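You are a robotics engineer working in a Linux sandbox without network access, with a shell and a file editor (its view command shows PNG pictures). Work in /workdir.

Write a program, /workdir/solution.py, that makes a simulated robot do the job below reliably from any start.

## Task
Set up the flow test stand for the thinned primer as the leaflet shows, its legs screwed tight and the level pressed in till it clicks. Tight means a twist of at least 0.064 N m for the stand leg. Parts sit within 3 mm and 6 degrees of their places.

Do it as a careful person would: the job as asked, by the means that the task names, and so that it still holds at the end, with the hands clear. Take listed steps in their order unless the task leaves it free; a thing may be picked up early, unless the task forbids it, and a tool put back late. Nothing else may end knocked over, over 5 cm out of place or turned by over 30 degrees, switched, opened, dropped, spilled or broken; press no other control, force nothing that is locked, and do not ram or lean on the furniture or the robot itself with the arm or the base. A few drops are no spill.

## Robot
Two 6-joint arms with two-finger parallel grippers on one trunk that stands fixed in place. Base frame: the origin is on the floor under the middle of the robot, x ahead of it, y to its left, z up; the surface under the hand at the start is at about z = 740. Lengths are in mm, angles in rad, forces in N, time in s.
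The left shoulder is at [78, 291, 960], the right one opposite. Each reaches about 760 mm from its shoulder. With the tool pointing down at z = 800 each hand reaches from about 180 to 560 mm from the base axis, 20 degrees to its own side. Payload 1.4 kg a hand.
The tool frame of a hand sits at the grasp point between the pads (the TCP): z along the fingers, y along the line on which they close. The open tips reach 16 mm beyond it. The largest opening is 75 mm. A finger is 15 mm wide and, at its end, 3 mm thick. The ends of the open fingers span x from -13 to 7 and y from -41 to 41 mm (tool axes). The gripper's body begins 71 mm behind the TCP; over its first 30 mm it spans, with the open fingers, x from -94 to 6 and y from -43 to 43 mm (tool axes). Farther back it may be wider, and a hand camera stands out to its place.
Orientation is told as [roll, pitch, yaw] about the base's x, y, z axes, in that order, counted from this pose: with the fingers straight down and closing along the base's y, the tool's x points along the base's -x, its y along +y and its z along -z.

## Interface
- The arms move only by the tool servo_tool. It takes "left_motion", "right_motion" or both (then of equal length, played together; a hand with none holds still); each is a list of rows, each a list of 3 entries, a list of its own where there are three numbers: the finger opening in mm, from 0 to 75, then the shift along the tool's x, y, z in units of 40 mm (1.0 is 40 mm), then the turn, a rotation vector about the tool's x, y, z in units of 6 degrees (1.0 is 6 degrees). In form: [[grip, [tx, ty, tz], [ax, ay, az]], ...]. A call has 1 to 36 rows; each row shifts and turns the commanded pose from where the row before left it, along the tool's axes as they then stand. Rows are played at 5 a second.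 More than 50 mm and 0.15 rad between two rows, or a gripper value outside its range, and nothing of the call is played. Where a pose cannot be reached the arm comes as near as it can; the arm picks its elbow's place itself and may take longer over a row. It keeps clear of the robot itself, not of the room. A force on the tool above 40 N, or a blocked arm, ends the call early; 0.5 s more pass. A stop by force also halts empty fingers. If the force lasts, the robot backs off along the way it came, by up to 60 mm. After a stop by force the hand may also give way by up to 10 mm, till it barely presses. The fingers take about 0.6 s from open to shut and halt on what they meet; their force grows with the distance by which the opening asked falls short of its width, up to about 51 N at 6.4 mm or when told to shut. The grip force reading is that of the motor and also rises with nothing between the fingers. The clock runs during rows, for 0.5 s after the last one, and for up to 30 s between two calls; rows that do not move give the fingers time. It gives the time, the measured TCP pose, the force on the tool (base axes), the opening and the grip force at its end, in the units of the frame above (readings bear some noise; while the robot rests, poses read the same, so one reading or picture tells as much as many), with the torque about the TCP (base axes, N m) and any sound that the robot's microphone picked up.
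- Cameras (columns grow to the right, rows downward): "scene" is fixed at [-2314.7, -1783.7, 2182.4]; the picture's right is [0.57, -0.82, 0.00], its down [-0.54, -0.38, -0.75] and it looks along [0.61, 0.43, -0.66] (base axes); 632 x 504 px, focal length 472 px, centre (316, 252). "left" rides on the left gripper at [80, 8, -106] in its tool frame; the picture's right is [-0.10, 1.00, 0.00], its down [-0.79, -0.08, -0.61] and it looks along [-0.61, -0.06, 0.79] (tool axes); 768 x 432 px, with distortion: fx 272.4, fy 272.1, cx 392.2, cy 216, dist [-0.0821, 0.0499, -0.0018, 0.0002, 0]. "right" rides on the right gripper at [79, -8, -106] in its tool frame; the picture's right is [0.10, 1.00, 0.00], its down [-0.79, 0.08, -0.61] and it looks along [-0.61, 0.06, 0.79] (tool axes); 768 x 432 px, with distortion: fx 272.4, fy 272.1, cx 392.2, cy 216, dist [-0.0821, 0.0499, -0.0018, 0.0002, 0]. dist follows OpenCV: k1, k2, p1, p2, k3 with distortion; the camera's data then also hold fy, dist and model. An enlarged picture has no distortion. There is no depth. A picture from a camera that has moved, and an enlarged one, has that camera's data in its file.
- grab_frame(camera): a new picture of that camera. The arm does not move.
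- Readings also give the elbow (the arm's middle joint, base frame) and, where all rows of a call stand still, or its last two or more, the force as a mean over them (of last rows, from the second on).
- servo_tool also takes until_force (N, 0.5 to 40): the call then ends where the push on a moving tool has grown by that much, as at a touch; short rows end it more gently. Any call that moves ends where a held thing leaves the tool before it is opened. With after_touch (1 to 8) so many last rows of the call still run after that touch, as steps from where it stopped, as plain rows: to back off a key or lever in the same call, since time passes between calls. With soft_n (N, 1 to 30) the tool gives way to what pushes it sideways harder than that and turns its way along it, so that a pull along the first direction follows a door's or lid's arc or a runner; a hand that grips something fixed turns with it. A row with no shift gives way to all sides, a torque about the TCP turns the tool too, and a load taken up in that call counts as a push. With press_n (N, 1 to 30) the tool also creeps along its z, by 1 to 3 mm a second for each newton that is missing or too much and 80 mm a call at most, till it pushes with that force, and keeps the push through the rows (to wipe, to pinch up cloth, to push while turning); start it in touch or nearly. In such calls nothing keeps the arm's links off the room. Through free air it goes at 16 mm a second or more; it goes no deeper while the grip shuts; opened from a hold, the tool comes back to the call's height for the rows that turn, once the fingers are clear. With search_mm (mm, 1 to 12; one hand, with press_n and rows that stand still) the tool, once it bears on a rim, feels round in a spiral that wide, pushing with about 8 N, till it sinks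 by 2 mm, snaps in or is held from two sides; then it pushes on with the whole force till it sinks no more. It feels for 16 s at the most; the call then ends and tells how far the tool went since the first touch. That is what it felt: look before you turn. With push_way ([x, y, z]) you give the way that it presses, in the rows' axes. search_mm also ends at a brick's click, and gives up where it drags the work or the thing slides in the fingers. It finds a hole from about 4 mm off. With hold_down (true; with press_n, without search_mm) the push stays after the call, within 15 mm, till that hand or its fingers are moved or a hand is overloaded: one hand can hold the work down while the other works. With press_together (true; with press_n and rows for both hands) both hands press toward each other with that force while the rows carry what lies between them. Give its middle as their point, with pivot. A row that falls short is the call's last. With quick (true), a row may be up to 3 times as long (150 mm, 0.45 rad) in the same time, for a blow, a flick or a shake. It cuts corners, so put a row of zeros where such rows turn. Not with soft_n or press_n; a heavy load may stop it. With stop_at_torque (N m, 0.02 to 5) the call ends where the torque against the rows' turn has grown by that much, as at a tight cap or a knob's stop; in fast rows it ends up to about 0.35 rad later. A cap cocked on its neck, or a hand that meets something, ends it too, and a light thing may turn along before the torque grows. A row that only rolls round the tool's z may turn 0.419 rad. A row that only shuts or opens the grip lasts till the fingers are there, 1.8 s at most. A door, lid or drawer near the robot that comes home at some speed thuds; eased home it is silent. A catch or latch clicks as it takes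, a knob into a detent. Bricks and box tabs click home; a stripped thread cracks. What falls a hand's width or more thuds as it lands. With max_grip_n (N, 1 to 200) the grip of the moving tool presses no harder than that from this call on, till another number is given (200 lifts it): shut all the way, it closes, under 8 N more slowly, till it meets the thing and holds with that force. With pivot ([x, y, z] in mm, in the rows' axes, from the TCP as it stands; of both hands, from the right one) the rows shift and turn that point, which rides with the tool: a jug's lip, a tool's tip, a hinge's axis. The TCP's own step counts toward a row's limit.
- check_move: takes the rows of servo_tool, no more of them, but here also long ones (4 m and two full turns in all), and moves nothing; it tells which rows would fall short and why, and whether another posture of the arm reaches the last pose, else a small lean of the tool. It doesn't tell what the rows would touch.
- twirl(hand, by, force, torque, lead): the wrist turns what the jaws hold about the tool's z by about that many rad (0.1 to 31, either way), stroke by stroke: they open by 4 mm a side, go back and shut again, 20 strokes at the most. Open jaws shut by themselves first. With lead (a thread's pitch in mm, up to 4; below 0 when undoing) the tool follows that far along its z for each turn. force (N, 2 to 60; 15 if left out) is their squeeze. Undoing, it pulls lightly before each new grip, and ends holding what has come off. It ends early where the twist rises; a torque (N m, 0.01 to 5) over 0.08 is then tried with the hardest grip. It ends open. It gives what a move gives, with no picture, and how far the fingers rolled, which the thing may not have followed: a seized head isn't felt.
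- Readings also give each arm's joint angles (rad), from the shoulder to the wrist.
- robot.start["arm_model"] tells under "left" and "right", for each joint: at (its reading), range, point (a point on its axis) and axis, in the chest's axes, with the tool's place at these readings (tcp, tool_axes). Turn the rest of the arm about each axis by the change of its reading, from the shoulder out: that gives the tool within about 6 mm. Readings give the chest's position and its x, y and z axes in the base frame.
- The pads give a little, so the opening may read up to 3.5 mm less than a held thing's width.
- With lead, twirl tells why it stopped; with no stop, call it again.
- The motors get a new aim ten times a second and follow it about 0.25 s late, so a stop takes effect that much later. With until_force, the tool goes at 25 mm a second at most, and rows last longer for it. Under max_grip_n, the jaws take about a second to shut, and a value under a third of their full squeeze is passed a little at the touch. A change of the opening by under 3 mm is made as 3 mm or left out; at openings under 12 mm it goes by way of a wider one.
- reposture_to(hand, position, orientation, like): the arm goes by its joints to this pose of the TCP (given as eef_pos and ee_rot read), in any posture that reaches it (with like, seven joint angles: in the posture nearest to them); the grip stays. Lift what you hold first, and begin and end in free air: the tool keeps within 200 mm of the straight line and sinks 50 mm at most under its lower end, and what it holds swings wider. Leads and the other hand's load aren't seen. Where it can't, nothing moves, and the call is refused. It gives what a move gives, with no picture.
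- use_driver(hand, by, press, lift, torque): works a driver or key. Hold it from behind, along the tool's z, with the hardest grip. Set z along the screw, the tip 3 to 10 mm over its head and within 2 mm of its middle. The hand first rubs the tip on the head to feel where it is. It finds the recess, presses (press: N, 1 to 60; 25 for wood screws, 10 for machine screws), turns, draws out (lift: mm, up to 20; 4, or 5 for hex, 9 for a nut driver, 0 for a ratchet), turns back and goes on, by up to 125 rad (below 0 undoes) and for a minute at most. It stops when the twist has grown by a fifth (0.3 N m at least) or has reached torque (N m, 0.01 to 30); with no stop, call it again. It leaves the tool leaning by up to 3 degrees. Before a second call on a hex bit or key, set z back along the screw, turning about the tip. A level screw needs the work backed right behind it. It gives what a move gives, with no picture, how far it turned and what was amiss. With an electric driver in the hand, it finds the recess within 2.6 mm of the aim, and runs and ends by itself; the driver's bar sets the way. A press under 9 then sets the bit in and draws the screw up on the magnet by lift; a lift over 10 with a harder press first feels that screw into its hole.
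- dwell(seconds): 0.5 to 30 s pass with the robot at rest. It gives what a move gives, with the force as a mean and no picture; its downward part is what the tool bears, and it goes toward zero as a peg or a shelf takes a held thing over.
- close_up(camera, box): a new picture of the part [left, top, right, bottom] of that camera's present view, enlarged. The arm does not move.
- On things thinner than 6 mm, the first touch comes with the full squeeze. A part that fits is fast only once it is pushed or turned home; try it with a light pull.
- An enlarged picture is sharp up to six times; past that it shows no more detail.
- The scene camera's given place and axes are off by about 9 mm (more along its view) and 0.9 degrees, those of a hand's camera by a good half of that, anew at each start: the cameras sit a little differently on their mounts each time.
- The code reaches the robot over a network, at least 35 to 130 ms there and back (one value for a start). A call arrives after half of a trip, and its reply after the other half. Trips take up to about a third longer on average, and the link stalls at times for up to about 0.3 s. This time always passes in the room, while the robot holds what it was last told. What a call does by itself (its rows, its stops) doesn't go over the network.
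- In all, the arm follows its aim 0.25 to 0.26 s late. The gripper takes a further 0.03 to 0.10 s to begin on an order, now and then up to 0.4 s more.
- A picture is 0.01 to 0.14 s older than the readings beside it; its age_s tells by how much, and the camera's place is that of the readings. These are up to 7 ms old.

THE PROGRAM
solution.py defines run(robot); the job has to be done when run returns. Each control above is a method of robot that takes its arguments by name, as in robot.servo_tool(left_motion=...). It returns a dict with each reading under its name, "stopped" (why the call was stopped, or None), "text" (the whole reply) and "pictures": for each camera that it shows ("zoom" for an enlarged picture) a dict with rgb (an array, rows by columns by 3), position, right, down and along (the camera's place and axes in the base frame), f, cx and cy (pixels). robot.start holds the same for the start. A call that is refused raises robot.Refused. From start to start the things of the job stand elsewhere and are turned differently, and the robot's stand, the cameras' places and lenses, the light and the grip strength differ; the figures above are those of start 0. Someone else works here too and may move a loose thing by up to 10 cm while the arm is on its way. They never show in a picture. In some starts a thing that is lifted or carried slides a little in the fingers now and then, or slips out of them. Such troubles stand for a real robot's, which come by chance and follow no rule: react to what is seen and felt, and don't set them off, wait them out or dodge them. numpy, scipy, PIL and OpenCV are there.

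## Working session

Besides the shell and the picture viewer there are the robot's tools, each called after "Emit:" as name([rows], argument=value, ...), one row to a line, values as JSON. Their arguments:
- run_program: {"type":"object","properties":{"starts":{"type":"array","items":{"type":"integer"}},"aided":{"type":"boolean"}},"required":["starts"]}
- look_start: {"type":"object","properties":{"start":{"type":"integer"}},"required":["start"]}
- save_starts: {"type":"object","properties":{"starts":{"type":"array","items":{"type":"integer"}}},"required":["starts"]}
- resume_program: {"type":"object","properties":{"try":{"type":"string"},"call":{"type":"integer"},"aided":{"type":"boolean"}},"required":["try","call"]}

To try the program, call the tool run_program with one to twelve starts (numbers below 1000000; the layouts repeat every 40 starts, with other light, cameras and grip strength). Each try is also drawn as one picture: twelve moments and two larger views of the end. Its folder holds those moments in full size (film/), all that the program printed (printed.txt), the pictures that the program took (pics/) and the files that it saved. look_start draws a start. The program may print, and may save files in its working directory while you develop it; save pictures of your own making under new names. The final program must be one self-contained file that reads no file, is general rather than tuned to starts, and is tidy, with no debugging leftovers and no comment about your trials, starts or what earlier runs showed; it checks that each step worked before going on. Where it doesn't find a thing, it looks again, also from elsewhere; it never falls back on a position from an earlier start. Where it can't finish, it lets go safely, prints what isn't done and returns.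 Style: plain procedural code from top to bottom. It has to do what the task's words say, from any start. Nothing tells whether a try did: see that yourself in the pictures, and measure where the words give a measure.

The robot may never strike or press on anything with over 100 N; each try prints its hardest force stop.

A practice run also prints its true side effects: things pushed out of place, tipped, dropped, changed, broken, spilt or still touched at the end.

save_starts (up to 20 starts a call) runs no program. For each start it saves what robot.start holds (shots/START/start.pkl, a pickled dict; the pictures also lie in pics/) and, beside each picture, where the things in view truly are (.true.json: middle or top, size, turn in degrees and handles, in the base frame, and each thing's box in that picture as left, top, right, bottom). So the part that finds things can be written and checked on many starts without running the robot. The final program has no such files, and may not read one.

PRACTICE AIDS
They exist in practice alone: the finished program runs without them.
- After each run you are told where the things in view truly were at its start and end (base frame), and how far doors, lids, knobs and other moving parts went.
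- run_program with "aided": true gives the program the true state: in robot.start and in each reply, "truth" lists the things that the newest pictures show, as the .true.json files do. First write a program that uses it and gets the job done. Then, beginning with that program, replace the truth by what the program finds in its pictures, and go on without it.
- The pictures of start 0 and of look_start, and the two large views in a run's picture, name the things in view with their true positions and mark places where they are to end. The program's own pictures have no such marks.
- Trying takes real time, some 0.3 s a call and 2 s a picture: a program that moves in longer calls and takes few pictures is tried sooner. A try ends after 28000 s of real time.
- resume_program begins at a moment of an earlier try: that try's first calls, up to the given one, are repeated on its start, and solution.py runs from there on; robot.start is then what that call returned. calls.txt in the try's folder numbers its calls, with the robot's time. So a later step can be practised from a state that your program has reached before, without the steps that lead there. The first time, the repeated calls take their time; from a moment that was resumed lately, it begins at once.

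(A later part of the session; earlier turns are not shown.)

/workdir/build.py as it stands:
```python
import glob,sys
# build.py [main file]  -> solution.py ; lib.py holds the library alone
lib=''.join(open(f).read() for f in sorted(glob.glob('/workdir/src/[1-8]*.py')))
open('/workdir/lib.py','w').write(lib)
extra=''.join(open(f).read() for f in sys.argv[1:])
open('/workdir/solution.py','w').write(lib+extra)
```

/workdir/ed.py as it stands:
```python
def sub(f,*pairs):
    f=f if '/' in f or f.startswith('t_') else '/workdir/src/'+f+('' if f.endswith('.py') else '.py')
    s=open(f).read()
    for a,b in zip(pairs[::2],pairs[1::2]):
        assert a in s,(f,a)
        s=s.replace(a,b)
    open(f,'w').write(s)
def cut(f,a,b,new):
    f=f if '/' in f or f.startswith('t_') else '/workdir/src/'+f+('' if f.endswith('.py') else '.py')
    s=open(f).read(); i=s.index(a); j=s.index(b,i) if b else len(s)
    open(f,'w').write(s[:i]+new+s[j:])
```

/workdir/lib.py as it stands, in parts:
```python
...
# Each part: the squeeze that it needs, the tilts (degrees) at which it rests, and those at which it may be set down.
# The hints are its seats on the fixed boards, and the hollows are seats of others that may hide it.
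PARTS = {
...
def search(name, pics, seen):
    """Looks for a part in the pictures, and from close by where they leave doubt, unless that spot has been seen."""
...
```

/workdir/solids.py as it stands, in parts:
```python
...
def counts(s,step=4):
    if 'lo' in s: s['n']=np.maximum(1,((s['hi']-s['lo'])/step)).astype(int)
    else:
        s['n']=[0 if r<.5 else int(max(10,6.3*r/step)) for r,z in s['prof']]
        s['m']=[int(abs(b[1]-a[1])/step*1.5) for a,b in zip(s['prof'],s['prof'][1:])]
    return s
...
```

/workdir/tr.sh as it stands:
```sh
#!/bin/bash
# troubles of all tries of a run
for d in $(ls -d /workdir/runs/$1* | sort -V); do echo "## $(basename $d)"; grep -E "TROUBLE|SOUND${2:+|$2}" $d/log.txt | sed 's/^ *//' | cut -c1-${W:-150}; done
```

View /workdir/v/a.png

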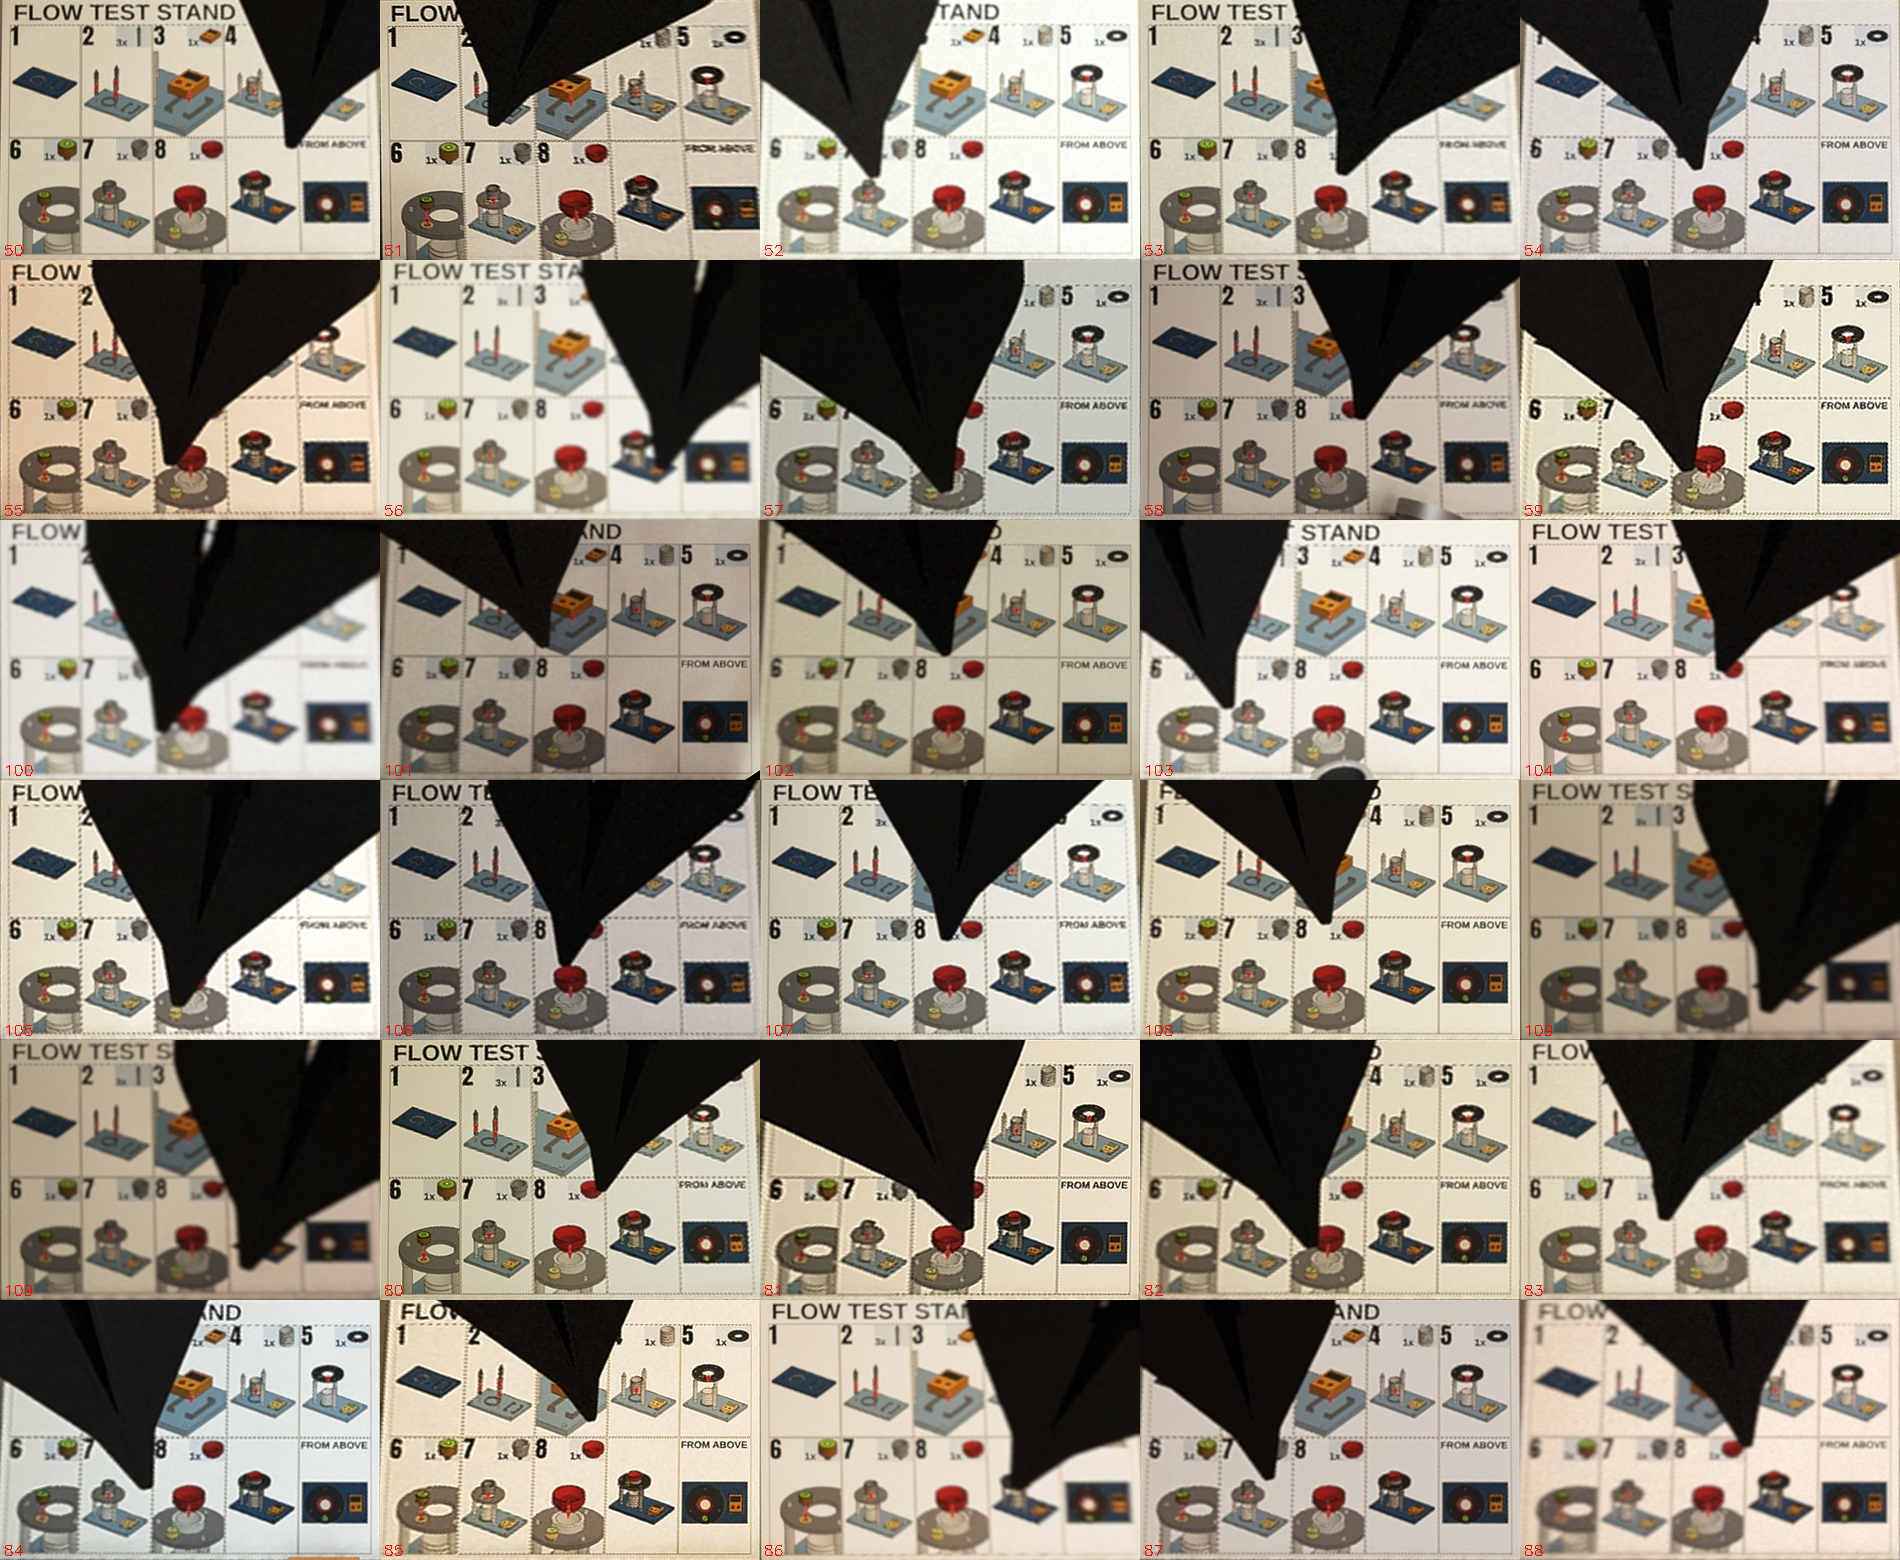

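Emit:
run_program(starts=[89,90,91,92,93,94,95,96,97,98,99])

```text
start 89: the program ran to its end; ended at 995 s after 581 calls; force stops 0; side effects: none; picture: runs/066_start89/film.png
truly, at the start (base frame, mm): catch beaker middle [274.0, -9.0, 770.0], turned 46.0 degrees; cup ring middle [490.0, 340.0, 763.0], turned -90.0 degrees; flow cup middle [619.0, -107.0, 773.0], turned 146.0 degrees; paint sieve middle [366.0, -18.0, 754.0], turned -74.0 degrees; stopwatch middle [389.0, -193.0, 749.0], turned 95.0 degrees; stand leg middle [330.0, 390.0, 808.0], turned -90.0 degrees; stand leg middle [330.0, 340.0, 808.0], turned -90.0 degrees; stand leg middle [330.0, 290.0, 808.0], turned -90.0 degrees; bubble level middle [375.0, 152.0, 750.0], turned -174.0 degrees; nozzle seal middle [325.0, -310.0, 757.0], turned -90.0 degrees; air cap middle [400.0, -305.0, 767.0], turned -90.0 degrees; valve stem middle [325.0, -380.0, 773.0], turned -90.0 degrees; air filter middle [485.0, -325.0, 767.0], turned -90.0 degrees; air baffle middle [400.0, -375.0, 752.0], turned -90.0 degrees; valve spring middle [325.0, -445.0, 764.0], turned -90.0 degrees; paint nozzle middle [400.0, -445.0, 767.0], turned -90.0 degrees
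truly, at the end (base frame, mm): catch beaker middle [480.0, 151.0, 782.0], turned 61.0 degrees; cup ring middle [481.0, 150.0, 868.0], turned -90.0 degrees; flow cup middle [481.0, 150.0, 853.0], turned 161.0 degrees; paint sieve middle [481.0, 149.0, 888.0], turned -42.0 degrees; stopwatch middle [485.0, 45.0, 761.0], turned -90.0 degrees; stand leg middle [457.0, 199.0, 814.0], turned -121.0 degrees; stand leg middle [457.0, 101.0, 814.0], turned -135.0 degrees; stand leg middle [534.0, 150.0, 814.0], turned -120.0 degrees; bubble level middle [433.0, 150.0, 875.0], turned 19.0 degrees; nozzle seal middle [325.0, -310.0, 757.0], turned -90.0 degrees; valve stem middle [325.0, -380.0, 773.0], turned -90.0 degrees; air cap middle [400.0, -305.0, 767.0], turned -90.0 degrees; valve spring middle [325.0, -445.0, 764.0], turned -90.0 degrees; air baffle middle [400.0, -375.0, 752.0], turned -90.0 degrees; air filter middle [485.0, -325.0, 767.0], turned -90.0 degrees; paint nozzle middle [400.0, -445.0, 767.0], turned -90.0 degrees

start 90: the program ran to its end; ended at 1139 s after 665 calls; force stops 0; side effects: none; picture: runs/066_start90/film.png
truly, at the start (base frame, mm): catch beaker middle [517.0, 459.0, 770.0], turned -90.0 degrees; cup ring middle [490.0, 290.0, 763.0], turned -90.0 degrees; flow cup middle [578.0, -242.0, 773.0], turned -107.0 degrees; paint sieve middle [439.0, -263.0, 754.0], turned 15.0 degrees; stopwatch middle [313.0, 34.0, 749.0], turned 33.0 degrees; stand leg middle [330.0, 340.0, 808.0], turned -90.0 degrees; stand leg middle [330.0, 290.0, 808.0], turned -90.0 degrees; stand leg middle [330.0, 240.0, 808.0], turned -90.0 degrees; bubble level middle [608.0, 12.0, 750.0], turned -21.0 degrees; air cap middle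 [400.0, -355.0, 767.0], turned -90.0 degrees; nozzle seal middle [325.0, -360.0, 757.0], turned -90.0 degrees; air filter middle [485.0, -375.0, 767.0], turned -90.0 degrees; valve stem middle [325.0, -430.0, 773.0], turned -90.0 degrees; air baffle middle [400.0, -425.0, 752.0], turned -90.0 degrees; filter cover middle [560.0, -400.0, 756.0], turned -90.0 degrees; leaflet middle [747.0, 146.0, 873.0], turned -92.0 degrees
truly, at the end (base frame, mm): catch beaker middle [480.0, 99.0, 782.0], turned 164.0 degrees; cup ring middle [481.0, 100.0, 868.0], turned -90.0 degrees; flow cup middle [481.0, 101.0, 853.0], turned -46.0 degrees; paint sieve middle [480.0, 101.0, 888.0], turned 75.0 degrees; stopwatch middle [484.0, -5.0, 761.0], turned -90.0 degrees; stand leg middle [457.0, 149.0, 814.0], turned -135.0 degrees; stand leg middle [457.0, 51.0, 814.0], turned -120.0 degrees; stand leg middle [534.0, 100.0, 814.0], turned -104.0 degrees; bubble level middle [433.0, 100.0, 875.0], turned 9.0 degrees; nozzle seal middle [325.0, -360.0, 757.0], turned -90.0 degrees; valve stem middle [325.0, -430.0, 773.0], turned -90.0 degrees; air cap middle [400.0, -355.0, 767.0], turned -90.0 degrees; air baffle middle [400.0, -425.0, 752.0], turned -90.0 degrees; valve spring middle [325.0, -495.0, 764.0], turned -90.0 degrees; air filter middle [485.0, -375.0, 767.0], turned -90.0 degrees; paint nozzle middle [400.0, -495.0, 767.0], turned -90.0 degrees

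start 91: the program ran to its end; ended at 1236 s after 732 calls; force stops 0; side effects: none; picture: runs/066_start91/film.png
truly, at the start (base frame, mm): catch beaker middle [288.0, -51.0, 770.0], turned 84.0 degrees; cup ring middle [440.0, 290.0, 763.0], turned -90.0 degrees; flow cup middle [283.0, -219.0, 773.0], turned 117.0 degrees; paint sieve middle [247.0, 147.0, 754.0], turned -165.0 degrees; stopwatch middle [298.0, 39.0, 749.0], turned 86.0 degrees; stand leg middle [280.0, 340.0, 808.0], turned -90.0 degrees; stand leg middle [280.0, 290.0, 808.0], turned -90.0 degrees; stand leg middle [280.0, 240.0, 808.0], turned -90.0 degrees; bubble level middle [223.0, -29.0, 750.0], turned -147.0 degrees; air cap middle [350.0, -355.0, 767.0], turned -90.0 degrees; nozzle seal middle [275.0, -360.0, 757.0], turned -90.0 degrees; valve stem middle [275.0, -430.0, 773.0], turned -90.0 degrees; air filter middle [435.0, -375.0, 767.0], turned -90.0 degrees; air baffle middle [350.0, -425.0, 752.0], turned -90.0 degrees; valve spring middle [275.0, -495.0, 764.0], turned -90.0 degrees; paint nozzle middle [350.0, -495.0, 767.0], turned -90.0 degrees
truly, at the end (base frame, mm): catch beaker middle [430.0, 101.0, 782.0], turned -9.0 degrees; cup ring middle [431.0, 100.0, 868.0], turned -90.0 degrees; flow cup middle [430.0, 100.0, 853.0], turned 101.0 degrees; paint sieve middle [430.0, 99.0, 888.0], turned -127.0 degrees; stopwatch middle [435.0, -6.0, 761.0], turned -91.0 degrees; stand leg middle [407.0, 149.0, 814.0], turned -104.0 degrees; stand leg middle [407.0, 51.0, 814.0], turned -164.0 degrees; stand leg middle [484.0, 100.0, 814.0], turned -136.0 degrees; bubble level middle [383.0, 100.0, 875.0], turned -88.0 degrees; nozzle seal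 middle [275.0, -360.0, 757.0], turned -90.0 degrees; air cap middle [350.0, -355.0, 767.0], turned -90.0 degrees; valve stem middle [275.0, -430.0, 773.0], turned -90.0 degrees; air filter middle [435.0, -375.0, 767.0], turned -90.0 degrees; air baffle middle [350.0, -425.0, 752.0], turned -90.0 degrees; valve spring middle [275.0, -495.0, 764.0], turned -90.0 degrees; paint nozzle middle [350.0, -495.0, 767.0], turned -90.0 degrees

start 92: the program ran to its end; ended at 1187 s after 749 calls; force stops 0; side effects: none; picture: runs/066_start92/film.png
truly, at the start (base frame, mm): catch beaker middle [418.0, 49.0, 770.0], turned 51.0 degrees; cup ring middle [540.0, 190.0, 763.0], turned -90.0 degrees; flow cup middle [598.0, -177.0, 773.0], turned 12.0 degrees; paint sieve middle [452.0, -180.0, 757.0], turned 79.0 degrees; stopwatch middle [352.0, -142.0, 749.0], turned 166.0 degrees; stand leg middle [380.0, 240.0, 808.0], turned -90.0 degrees; stand leg middle [380.0, 190.0, 808.0], turned -90.0 degrees; stand leg middle [380.0, 140.0, 808.0], turned -90.0 degrees; bubble level middle [437.0, -340.0, 750.0], turned -177.0 degrees; nozzle seal middle [375.0, -460.0, 757.0], turned -90.0 degrees; air cap middle [450.0, -455.0, 767.0], turned -90.0 degrees; valve stem middle [375.0, -530.0, 773.0], turned -90.0 degrees; air filter middle [535.0, -475.0, 767.0], turned -90.0 degrees; air baffle middle [450.0, -525.0, 752.0], turned -90.0 degrees; valve spring middle [375.0, -595.0, 764.0], turned -90.0 degrees
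truly, at the end (base frame, mm): catch beaker middle [529.0, 0.0, 782.0], turned 42.0 degrees; cup ring middle [531.0, 0.0, 868.0], turned -90.0 degrees; flow cup middle [531.0, 0.0, 853.0], turned 42.0 degrees; paint sieve middle [531.0, 1.0, 888.0], turned 63.0 degrees; stopwatch middle [535.0, -104.0, 761.0], turned -90.0 degrees; stand leg middle [507.0, 49.0, 814.0], turned -104.0 degrees; stand leg middle [507.0, -49.0, 814.0], turned -120.0 degrees; stand leg middle [584.0, 0.0, 814.0], turned -120.0 degrees; bubble level middle [483.0, 0.0, 875.0], turned -116.0 degrees; nozzle seal middle [375.0, -460.0, 757.0], turned -90.0 degrees; air cap middle [450.0, -455.0, 767.0], turned -90.0 degrees; valve stem middle [375.0, -530.0, 773.0], turned -90.0 degrees; air baffle middle [450.0, -525.0, 752.0], turned -90.0 degrees; air filter middle [535.0, -475.0, 767.0], turned -90.0 degrees; valve spring middle [375.0, -595.0, 764.0], turned -90.0 degrees

start 93: the program ran to its end; ended at 1107 s after 666 calls; force stops 0; side effects: none; picture: runs/066_start93/film.png
truly, at the start (base frame, mm): catch beaker middle [347.0, 371.0, 770.0], turned -156.0 degrees; cup ring middle [540.0, 240.0, 763.0], turned -90.0 degrees; flow cup middle [392.0, -54.0, 773.0], turned 77.0 degrees; paint sieve middle [425.0, -259.0, 754.0], turned -56.0 degrees; stopwatch middle [622.0, -289.0, 749.0], turned -52.0 degrees; stand leg middle [380.0, 290.0, 808.0], turned -90.0 degrees; stand leg middle [380.0, 240.0, 808.0], turned -90.0 degrees; stand leg middle [380.0, 190.0, 808.0], turned -90.0 degrees; valve stem middle [375.0, -480.0, 773.0], turned -90.0 degrees; nozzle seal middle [375.0, -410.0, 757.0], turned -90.0 degrees; valve spring middle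 [375.0, -545.0, 764.0], turned -90.0 degrees; air cap middle [450.0, -405.0, 767.0], turned -90.0 degrees; air baffle middle [450.0, -475.0, 752.0], turned -90.0 degrees; paint nozzle middle [450.0, -545.0, 767.0], turned -90.0 degrees; air filter middle [535.0, -425.0, 767.0], turned -90.0 degrees; ring nut middle [535.0, -520.0, 760.0], turned -90.0 degrees
truly, at the end (base frame, mm): catch beaker middle [530.0, 51.0, 782.0], turned 113.0 degrees; cup ring middle [531.0, 50.0, 868.0], turned -90.0 degrees; flow cup middle [531.0, 50.0, 853.0], turned 91.0 degrees; paint sieve middle [530.0, 51.0, 888.0], turned -26.0 degrees; stopwatch middle [536.0, -55.0, 761.0], turned -90.0 degrees; stand leg middle [507.0, 99.0, 814.0], turned -120.0 degrees; stand leg middle [507.0, 1.0, 814.0], turned -120.0 degrees; stand leg middle [584.0, 50.0, 814.0], turned -105.0 degrees; bubble level middle [483.0, 50.0, 875.0], turned 145.0 degrees; nozzle seal middle [375.0, -410.0, 757.0], turned -90.0 degrees; air cap middle [450.0, -405.0, 767.0], turned -90.0 degrees; valve stem middle [375.0, -480.0, 773.0], turned -90.0 degrees; air baffle middle [450.0, -475.0, 752.0], turned -90.0 degrees; air filter middle [535.0, -425.0, 767.0], turned -90.0 degrees; valve spring middle [375.0, -545.0, 764.0], turned -90.0 degrees; paint nozzle middle [450.0, -545.0, 767.0], turned -90.0 degrees

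start 94: the program ran to its end; ended at 1776 s after 983 calls; force stops 0; side effects: none; picture: runs/066_start94/film.png
truly, at the start (base frame, mm): catch beaker middle [330.0, 92.0, 770.0], turned -157.0 degrees; cup ring middle [490.0, 240.0, 763.0], turned -90.0 degrees; flow cup middle [495.0, -290.0, 766.0], turned 179.0 degrees; paint sieve middle [397.0, -310.0, 754.0], turned -29.0 degrees; stopwatch middle [355.0, -74.0, 749.0], turned 83.0 degrees; stand leg middle [330.0, 290.0, 808.0], turned -90.0 degrees; stand leg middle [330.0, 240.0, 808.0], turned -90.0 degrees; stand leg middle [330.0, 190.0, 808.0], turned -90.0 degrees; bubble level middle [602.0, 100.0, 750.0], turned 124.0 degrees; nozzle seal middle [325.0, -410.0, 757.0], turned -90.0 degrees; air cap middle [400.0, -405.0, 767.0], turned -90.0 degrees; valve stem middle [325.0, -480.0, 773.0], turned -90.0 degrees; air filter middle [485.0, -425.0, 767.0], turned -90.0 degrees; air baffle middle [400.0, -475.0, 752.0], turned -90.0 degrees; valve spring middle [325.0, -545.0, 764.0], turned -90.0 degrees; filter cover middle [560.0, -450.0, 756.0], turned -90.0 degrees
truly, at the end (base frame, mm): catch beaker middle [480.0, 51.0, 782.0], turned 113.0 degrees; cup ring middle [481.0, 50.0, 868.0], turned -90.0 degrees; flow cup middle [481.0, 50.0, 853.0], turned -91.0 degrees; paint sieve middle [480.0, 50.0, 888.0], turned 17.0 degrees; stopwatch middle [485.0, -55.0, 761.0], turned -90.0 degrees; stand leg middle [457.0, 99.0, 814.0], turned -122.0 degrees; stand leg middle [457.0, 1.0, 814.0], turned -169.0 degrees; stand leg middle [534.0, 50.0, 814.0], turned -30.0 degrees; bubble level middle [433.0, 50.0, 875.0], turned -103.0 degrees; nozzle seal middle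 [325.0, -410.0, 757.0], turned -90.0 degrees; air cap middle [400.0, -405.0, 767.0], turned -90.0 degrees; valve stem middle [325.0, -480.0, 773.0], turned -90.0 degrees; air baffle middle [400.0, -475.0, 752.0], turned -90.0 degrees; air filter middle [485.0, -425.0, 767.0], turned -90.0 degrees; valve spring middle [325.0, -545.0, 764.0], turned -90.0 degrees; paint nozzle middle [400.0, -545.0, 767.0], turned -90.0 degrees

start 95: the program ran to its end; ended at 1327 s after 780 calls; force stops 0; side effects: none; picture: runs/066_start95/film.png
truly, at the start (base frame, mm): catch beaker middle [400.0, 5.0, 770.0], turned 0.0 degrees; cup ring middle [540.0, 190.0, 763.0], turned -90.0 degrees; flow cup middle [359.0, -131.0, 773.0], turned -163.0 degrees; paint sieve middle [469.0, -345.0, 754.0], turned 44.0 degrees; stopwatch middle [373.0, -361.0, 749.0], turned -27.0 degrees; stand leg middle [380.0, 240.0, 808.0], turned -90.0 degrees; stand leg middle [380.0, 190.0, 808.0], turned -90.0 degrees; stand leg middle [380.0, 140.0, 808.0], turned -90.0 degrees; nozzle seal middle [375.0, -460.0, 757.0], turned -90.0 degrees; air cap middle [450.0, -455.0, 767.0], turned -90.0 degrees; valve stem middle [375.0, -530.0, 773.0], turned -90.0 degrees; air filter middle [535.0, -475.0, 767.0], turned -90.0 degrees; air baffle middle [450.0, -525.0, 752.0], turned -90.0 degrees; valve spring middle [375.0, -595.0, 764.0], turned -90.0 degrees; paint nozzle middle [450.0, -595.0, 767.0], turned -90.0 degrees; filter cover middle [610.0, -500.0, 756.0], turned -90.0 degrees
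truly, at the end (base frame, mm): catch beaker middle [531.0, 0.0, 782.0], turned 0.0 degrees; cup ring middle [531.0, 0.0, 868.0], turned -90.0 degrees; flow cup middle [531.0, 0.0, 853.0], turned -163.0 degrees; paint sieve middle [531.0, 0.0, 888.0], turned 104.0 degrees; stopwatch middle [535.0, -104.0, 761.0], turned -90.0 degrees; stand leg middle [507.0, 49.0, 814.0], turned -104.0 degrees; stand leg middle [507.0, -49.0, 814.0], turned -120.0 degrees; stand leg middle [584.0, 0.0, 814.0], turned -105.0 degrees; bubble level middle [483.0, 0.0, 875.0], turned 37.0 degrees; nozzle seal middle [375.0, -460.0, 757.0], turned -90.0 degrees; air cap middle [450.0, -455.0, 767.0], turned -90.0 degrees; valve stem middle [375.0, -530.0, 773.0], turned -90.0 degrees; air baffle middle [450.0, -525.0, 752.0], turned -90.0 degrees; air filter middle [535.0, -475.0, 767.0], turned -90.0 degrees; valve spring middle [375.0, -595.0, 764.0], turned -90.0 degrees

start 96: the program ran to its end; ended at 1206 s after 744 calls; force stops 0; side effects: none; picture: runs/066_start96/film.png
truly, at the start (base frame, mm): catch beaker middle [479.0, 120.0, 770.0], turned -38.0 degrees; cup ring middle [590.0, 340.0, 763.0], turned -90.0 degrees; flow cup middle [544.0, -31.0, 767.0], turned 105.0 degrees; paint sieve middle [544.0, -199.0, 754.0], turned 166.0 degrees; stopwatch middle [440.0, 15.0, 749.0], turned 3.0 degrees; stand leg middle [430.0, 390.0, 808.0], turned -90.0 degrees; stand leg middle [430.0, 340.0, 808.0], turned -90.0 degrees; stand leg middle [430.0, 290.0, 808.0], turned -90.0 degrees; bubble level middle [366.0, -145.0, 750.0], turned -176.0 degrees; nozzle seal middle [425.0, -310.0, 757.0], turned -90.0 degrees; air cap middle [500.0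, -305.0, 767.0], turned -90.0 degrees; valve stem middle [425.0, -380.0, 773.0], turned -90.0 degrees; air baffle middle [500.0, -375.0, 752.0], turned -90.0 degrees; air filter middle [585.0, -325.0, 767.0], turned -90.0 degrees; valve spring middle [425.0, -445.0, 764.0], turned -90.0 degrees; paint nozzle middle [500.0, -445.0, 767.0], turned -90.0 degrees
truly, at the end (base frame, mm): catch beaker middle [579.0, 151.0, 782.0], turned -84.0 degrees; cup ring middle [581.0, 150.0, 868.0], turned -90.0 degrees; flow cup middle [580.0, 150.0, 853.0], turned 149.0 degrees; paint sieve middle [580.0, 150.0, 888.0], turned -119.0 degrees; stopwatch middle [586.0, 45.0, 761.0], turned -89.0 degrees; stand leg middle [557.0, 199.0, 814.0], turned -120.0 degrees; stand leg middle [557.0, 101.0, 814.0], turned -135.0 degrees; stand leg middle [634.0, 150.0, 814.0], turned -105.0 degrees; bubble level middle [533.0, 150.0, 875.0], turned -131.0 degrees; nozzle seal middle [425.0, -310.0, 757.0], turned -90.0 degrees; valve stem middle [425.0, -380.0, 773.0], turned -90.0 degrees; air cap middle [500.0, -305.0, 767.0], turned -90.0 degrees; valve spring middle [425.0, -445.0, 764.0], turned -90.0 degrees; air baffle middle [500.0, -375.0, 752.0], turned -90.0 degrees; paint nozzle middle [500.0, -445.0, 767.0], turned -90.0 degrees; air filter middle [585.0, -325.0, 767.0], turned -90.0 degrees

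start 97: the program ran to its end; ended at 1254 s after 778 calls; force stops 0; side effects: none; picture: runs/066_start97/film.png
truly, at the start (base frame, mm): catch beaker middle [427.0, 18.0, 770.0], turned 69.0 degrees; cup ring middle [590.0, 190.0, 763.0], turned -90.0 degrees; flow cup middle [687.0, -1.0, 766.0], turned 143.0 degrees; paint sieve middle [364.0, -314.0, 754.0], turned 128.0 degrees; stopwatch middle [444.0, -117.0, 749.0], turned 96.0 degrees; stand leg middle [430.0, 240.0, 808.0], turned -90.0 degrees; stand leg middle [430.0, 190.0, 808.0], turned -90.0 degrees; stand leg middle [430.0, 140.0, 808.0], turned -90.0 degrees; bubble level middle [526.0, -158.0, 750.0], turned -90.0 degrees; nozzle seal middle [425.0, -460.0, 757.0], turned -90.0 degrees; air cap middle [500.0, -455.0, 767.0], turned -90.0 degrees
truly, at the end (base frame, mm): catch beaker middle [581.0, 1.0, 782.0], turned 36.0 degrees; cup ring middle [581.0, 0.0, 868.0], turned -90.0 degrees; flow cup middle [581.0, 0.0, 853.0], turned -138.0 degrees; paint sieve middle [580.0, -1.0, 888.0], turned -154.0 degrees; stopwatch middle [584.0, -105.0, 761.0], turned -89.0 degrees; stand leg middle [557.0, 49.0, 814.0], turned -105.0 degrees; stand leg middle [557.0, -49.0, 814.0], turned -120.0 degrees; stand leg middle [634.0, 0.0, 814.0], turned -105.0 degrees; bubble level middle [533.0, 0.0, 875.0], turned -135.0 degrees; nozzle seal middle [425.0, -460.0, 757.0], turned -90.0 degrees; air cap middle [500.0, -455.0, 767.0], turned -90.0 degrees; valve stem middle [425.0, -530.0, 773.0], turned -90.0 degrees; air baffle middle [500.0, -525.0, 752.0], turned -90.0 degrees; valve spring middle [425.0, -595.0, 764.0], turned -90.0 degrees

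start 98: the program ran to its end; ended at 992 s after 586 calls; force stops 0; side effects: none; picture: runs/066_start98/film.png
truly, at the start (base frame, mm): catch beaker middle [308.0, 205.0, 770.0], turned 7.0 degrees; cup ring middle [490.0, 340.0, 763.0], turned -90.0 degrees; flow cup middle [598.0, 29.0, 766.0], turned -76.0 degrees; paint sieve middle [427.0, -194.0, 754.0], turned 178.0 degrees; stopwatch middle [331.0, 110.0, 749.0], turned 133.0 degrees; stand leg middle [330.0, 390.0, 808.0], turned -90.0 degrees; stand leg middle [330.0, 340.0, 808.0], turned -90.0 degrees; stand leg middle [330.0, 290.0, 808.0], turned -90.0 degrees; bubble level middle [368.0, 203.0, 750.0], turned 33.0 degrees; nozzle seal middle [325.0, -310.0, 757.0], turned -90.0 degrees; air cap middle [400.0, -305.0, 767.0], turned -90.0 degrees; valve stem middle [325.0, -380.0, 773.0], turned -90.0 degrees; air filter middle [485.0, -325.0, 767.0], turned -90.0 degrees
truly, at the end (base frame, mm): catch beaker middle [480.0, 150.0, 782.0], turned 7.0 degrees; cup ring middle [480.0, 150.0, 868.0], turned -90.0 degrees; flow cup middle [480.0, 149.0, 853.0], turned -61.0 degrees; paint sieve middle [480.0, 149.0, 888.0], turned -149.0 degrees; stopwatch middle [485.0, 45.0, 761.0], turned -90.0 degrees; stand leg middle [457.0, 199.0, 814.0], turned -135.0 degrees; stand leg middle [457.0, 101.0, 814.0], turned -136.0 degrees; stand leg middle [534.0, 150.0, 814.0], turned -105.0 degrees; bubble level middle [432.0, 150.0, 875.0], turned 47.0 degrees; nozzle seal middle [325.0, -310.0, 757.0], turned -90.0 degrees; valve stem middle [325.0, -380.0, 773.0], turned -90.0 degrees; air cap middle [400.0, -305.0, 767.0], turned -90.0 degrees; air baffle middle [400.0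, -375.0, 752.0], turned -90.0 degrees; valve spring middle [325.0, -445.0, 764.0], turned -90.0 degrees; air filter middle [485.0, -325.0, 767.0], turned -90.0 degrees; paint nozzle middle [400.0, -445.0, 767.0], turned -90.0 degrees

start 99: the program ran to its end; ended at 1291 s after 847 calls; force stops 0; side effects: none; picture: runs/066_start99/film.png
truly, at the start (base frame, mm): catch beaker middle [429.0, 63.0, 770.0], turned 16.0 degrees; cup ring middle [590.0, 240.0, 763.0], turned -90.0 degrees; flow cup middle [402.0, -45.0, 773.0], turned 64.0 degrees; paint sieve middle [631.0, -298.0, 754.0], turned -20.0 degrees; stopwatch middle [409.0, -307.0, 749.0], turned -65.0 degrees; stand leg middle [430.0, 290.0, 808.0], turned -90.0 degrees; stand leg middle [430.0, 240.0, 808.0], turned -90.0 degrees; stand leg middle [430.0, 190.0, 808.0], turned -90.0 degrees; bubble level middle [703.0, 23.0, 750.0], turned -169.0 degrees; nozzle seal middle [425.0, -410.0, 757.0], turned -90.0 degrees; air cap middle [500.0, -405.0, 767.0], turned -90.0 degrees; valve stem middle [425.0, -480.0, 773.0], turned -90.0 degrees; air baffle middle [500.0, -475.0, 752.0], turned -90.0 degrees; air filter middle [585.0, -425.0, 767.0], turned -90.0 degrees
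truly, at the end (base frame, mm): catch beaker middle [580.0, 51.0, 782.0], turned 0.0 degrees; cup ring middle [581.0, 50.0, 868.0], turned -90.0 degrees; flow cup middle [581.0, 50.0, 853.0], turned 94.0 degrees; paint sieve middle [582.0, 50.0, 888.0], turned 29.0 degrees; stopwatch middle [585.0, -55.0, 761.0], turned -90.0 degrees; stand leg middle [557.0, 99.0, 814.0], turned -120.0 degrees; stand leg middle [557.0, 1.0, 814.0], turned -120.0 degrees; stand leg middle [634.0, 50.0, 814.0], turned -105.0 degrees; bubble level middle [533.0, 50.0, 875.0], turned -173.0 degrees; nozzle seal middle [425.0, -410.0, 757.0], turned -90.0 degrees; valve stem middle [425.0, -480.0, 773.0], turned -90.0 degrees; air cap middle [500.0, -405.0, 767.0], turned -90.0 degrees; air baffle middle [500.0, -475.0, 752.0], turned -90.0 degrees; valve spring middle [425.0, -545.0, 764.0], turned -90.0 degrees; air filter middle [585.0, -425.0, 767.0], turned -90.0 degrees; paint nozzle middle [500.0, -545.0, 767.0], turned -90.0 degrees
```

```bash
cd /workdir; ./tr.sh 066 "TROUBLE|gone|SOUND" | cut -c1-150; for d in runs/066*; do echo $d $(grep -o "mem [0-9]*" $d/log.txt | tail -1) $(cat $d/printed.txt | head -3); done; python3 - <<'E'
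import glob,re,numpy as np
last=[];free=[]
for f in glob.glob('/workdir/runs/06[2456]_start*/log.txt'):
    for l in open(f):
        if l.strip().startswith('twists'):
            v=np.array(re.search(r'\[(.*?)\]',l).group(1).split(),float)
            last.append((max(v[-3:]),np.median(v[:-3]) if len(v)>3 else 0,len(v),f[14:26],v[-4:]))
last.sort(key=lambda r:r[0]-r[1])
print(len(last)); [print(r) for r in last[:8]]
E
```

```text
## 066_start89
SOUND snap snap c471
## 066_start90
TROUBLE in inspect the stopwatch is not where it should be c323 t628 
gone: stopwatch
SOUND snap snap c557
## 066_start91
SOUND thud stopped in row 8 (left hand): the held thing left the thud c333
TROUBLE in travel the left arm was stopped: stopped in row 8 (left hand): the held thing left the tool; the commanded pose is now the measured one c33
TROUBLE in take the right arm was stopped: stopped in row 7 (right hand): the held thing left the tool; the commanded pose is now the measured one c37
TROUBLE in travel the left arm finds no free way c447 t832 
SOUND snap snap c607
## 066_start92
SOUND snap snap c554
## 066_start93
SOUND snap snap c552
## 066_start94
TROUBLE in put the left arm was stopped: stopped in row 6 (left hand): the held thing left the tool; the commanded pose is now the measured one c151 t
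gone: leg 2
TROUBLE in travel the left arm finds no free way c213 t443 
TROUBLE in take the left hand does not get to its place c271 t533 
TROUBLE in take the left arm was stopped: stopped in row 7 (left hand): the held thing left the tool; the commanded pose is now the measured one c312 
TROUBLE in take the level lies otherwise than it seemed c662 t1241 
SOUND snap snap c810
TROUBLE in travel the right arm was stopped: stopped in row 5 (right hand): the held thing left the tool; the commanded pose is now the measured one c
gone: sieve
## 066_start95
SOUND thud stopped in row 9 (left hand): the held thing left the thud c415
TROUBLE in travel the left arm was stopped: stopped in row 9 (left hand): the held thing left the tool; the commanded pose is now the measured one c41
gone: beaker
SOUND thud stopped in row 7 (left hand): the held thing left the thud c495
TROUBLE in travel the left arm was stopped: stopped in row 7 (left hand): the held thing left the tool; the commanded pose is now the measured one c49
gone: ring
SOUND thud stopped in row 6 (left hand): the held thing left the thud c543
TROUBLE in travel the left arm was stopped: stopped in row 6 (left hand): the held thing left the tool; the commanded pose is now the measured one c54
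gone: ring
SOUND snap snap c674
## 066_start96
SOUND snap snap c565
## 066_start97
SOUND snap snap c661
## 066_start98
SOUND snap snap c470
## 066_start99
SOUND snap snap c578
runs/066_start89 mem 329
runs/066_start90 mem 374
runs/066_start91 mem 324
runs/066_start92 mem 332
runs/066_start93 mem 333
runs/066_start94 mem 420
runs/066_start95 mem 429
runs/066_start96 mem 333
runs/066_start97 mem 333
runs/066_start98 mem 328
runs/066_start99 mem 443
120
(np.float64(0.12), np.float64(0.03), 7, '064_start107', array([0.03, 0.12, 0.12, 0.11]))
(np.float64(0.15), np.float64(0.04), 13, '064_start106', array([0.04, 0.05, 0.15, 0.15]))
(np.float64(0.17), np.float64(0.04), 11, '066_start96/', array([0.01, 0.02, 0.17, 0.17]))
(np.float64(0.17), np.float64(0.04), 12, '065_start84/', array([0.02, 0.16, 0.12, 0.17]))
(np.float64(0.15), np.float64(0.02), 7, '065_start83/', array([0.02, 0.13, 0.11, 0.15]))
(np.float64(0.16), np.float64(0.03), 10, '065_start80/', array([0.03, 0.01, 0.16, 0.14]))
(np.float64(0.16), np.float64(0.03), 8, '062_start53/', array([0.03, 0.12, 0.15, 0.16]))
(np.float64(0.21), np.float64(0.07), 12, '062_start52/', array([0.07, 0.06, 0.13, 0.21]))
```

```bash
cd /workdir; grep -n -B7 -A5 "no free way" runs/066_start91/log.txt runs/066_start94/log.txt | cut -d/ -f3 | cut -c8-165
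```

```text
-89-   inspect stopwatch [0.54 0.65] (4.5 -105.7 13.2 t1 h-1) moved [-0.6 -0.6 1.2 0.1 1.2 -0.5] pic 27
-90-== checkpoint stopwatch c434 t805 mem 324
-91-== checkpoint beaker c434 t805 mem 324
-92-  take beaker left 52 p0 h-29 grip at [-1. 1. 58.] final c435 t809
-93-   inspect beaker [0.69 0.68] (-141.3 -151.5 -0.0 t0 h-0) moved [ 0.2 -0.2 -0. -0.1 -0.1 -0. ] pic 28
-94-  took F [ 0.9 -1.3 0.1] M [-0.01 0. 0.01] lean [ 0. -10. 5. 2. 4. 2.] gap 51.0 15N
-95-   put (0.0 0.0 14.0 t0 h30) p0 h0 c447 t832
:96:   TROUBLE in travel the left arm finds no free way c447 t832 
-97-free_hands c447 t832
-98- lay_down left c449 t838
-99-   put (-30.0 370.0 0.0 t0 h15) p0 h-15 c449 t838
-100-   held beaker 0.60 moved [ 0.4 -0.3 0.2 0.1 0.1 0. ] (-28.7 370.3 22.9 t0 h15) pic 29
-101-   held beaker 0.59 moved [-0. 0. -0. -0. -0. -0.] (-30.5 369.1 3.4 t0 h15) pic 30

-43-    peer [92. -5. 18.] c187 t385
-44-   reconsider leg 2 (35.2 -25.7 29.2 t101 h-160) -> (34.9 -26.3 29.1 t101 h-160) own 15.40 rival 9.32 7s
-45-   take leg 2 left 18 p8 h25 grip at [-10. 6. 92.] VIA c197 t419
-46-    inspect leg 2 [0.61 0.59] (34.6 -25.5 30.0 t101 h-161) moved [-0.4 0.8 0.8 -0.2 0.5 -0.6] pic 14
-47-   took F [ 0.6 -0.3 -0.8] M [-0.02 -0.01 0.01] lean [ 2. -16. -5. 0. -11. 2.] gap 16.7 52N
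-48-   lay_down left c213 t443
-49-     put (-99.0 23.7 8.0 t89 h-32) p21 h-119 c213 t443
:50:     TROUBLE in travel the left arm finds no free way c213 t443 
-51-free_hands c213 t443
-52- lay_down left c215 t449
-53-   put (-12.0 370.0 8.0 t89 h88) p21 h0 c215 t449
-54-   held leg 2 0.53 moved [ 0.3 0.4 1.4 -0. -0.6 0. ] (-12.0 368.7 32.4 t88 h88) pic 15
-55-   held leg 2 0.51 moved [ 0. 0. -0.1 0. 0.1 0. ] (-9.9 370.9 14.1 t89 h87) pic 16
```

```bash
cd /workdir; python3 - <<'E'
from ed import *
sub('58_parts','# The hints are its seats on the fixed boards, and the hollows are seats of others that may hide it.','# The search for it begins at its hints, and ends in the hollows that may hide it; only a fit in the pictures counts.')
E
python3 build.py; cp -r src src_v67; cmp lib.py solution.py && echo plain; wc -l solution.py; awk 'length>120' solution.py | wc -l; grep -nE "open\(|pickle|print\(|truth|note\(|time\.|imwrite|start [0-9]" solution.py; grep -nE "^\s*#|  # " solution.py | grep -v -- "-----"; mkdir -p /tmp/iso && cp solution.py /tmp/iso && cd /tmp/iso && python3 -c "import solution; print(solution.run)"
```

```text
plain
2070 solution.py
0
2070:        print(f"Stopped, because {trouble}. Not done: {', '.join(step[0] for step in undone()) or 'nothing'}.")
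333:# What may be wrong in one arm's readings: joint zeros, sag, play, its base and its hand.
1097:# Colours as hue, width of hue, least and most saturation, and most brightness.
1120:# Each part: the squeeze that it needs, the tilts (degrees) at which it rests, and those at which it may be set down.
1121:# The search for it begins at its hints, and ends in the hollows that may hide it; only a fit in the pictures counts.
1496:    # A slanted pinch on the level is gentle, and holds it however it turns between the fingers.
1584:        # The next attempt follows the way in which the rim of the fit has pushed the part aside.
1706:# Where the left hand goes to overlook the bench (base frame): x, y, z, pitch and heading. The right one mirrors it.
1868:# The stopwatch is let go tipped into a corner of its brackets, from where it falls flat.
1872:# The leaflet's steps: the part, its place, the poses in which to let it go, and how far it has to go straight down.
<function run at 0x7fa79e216200>
```

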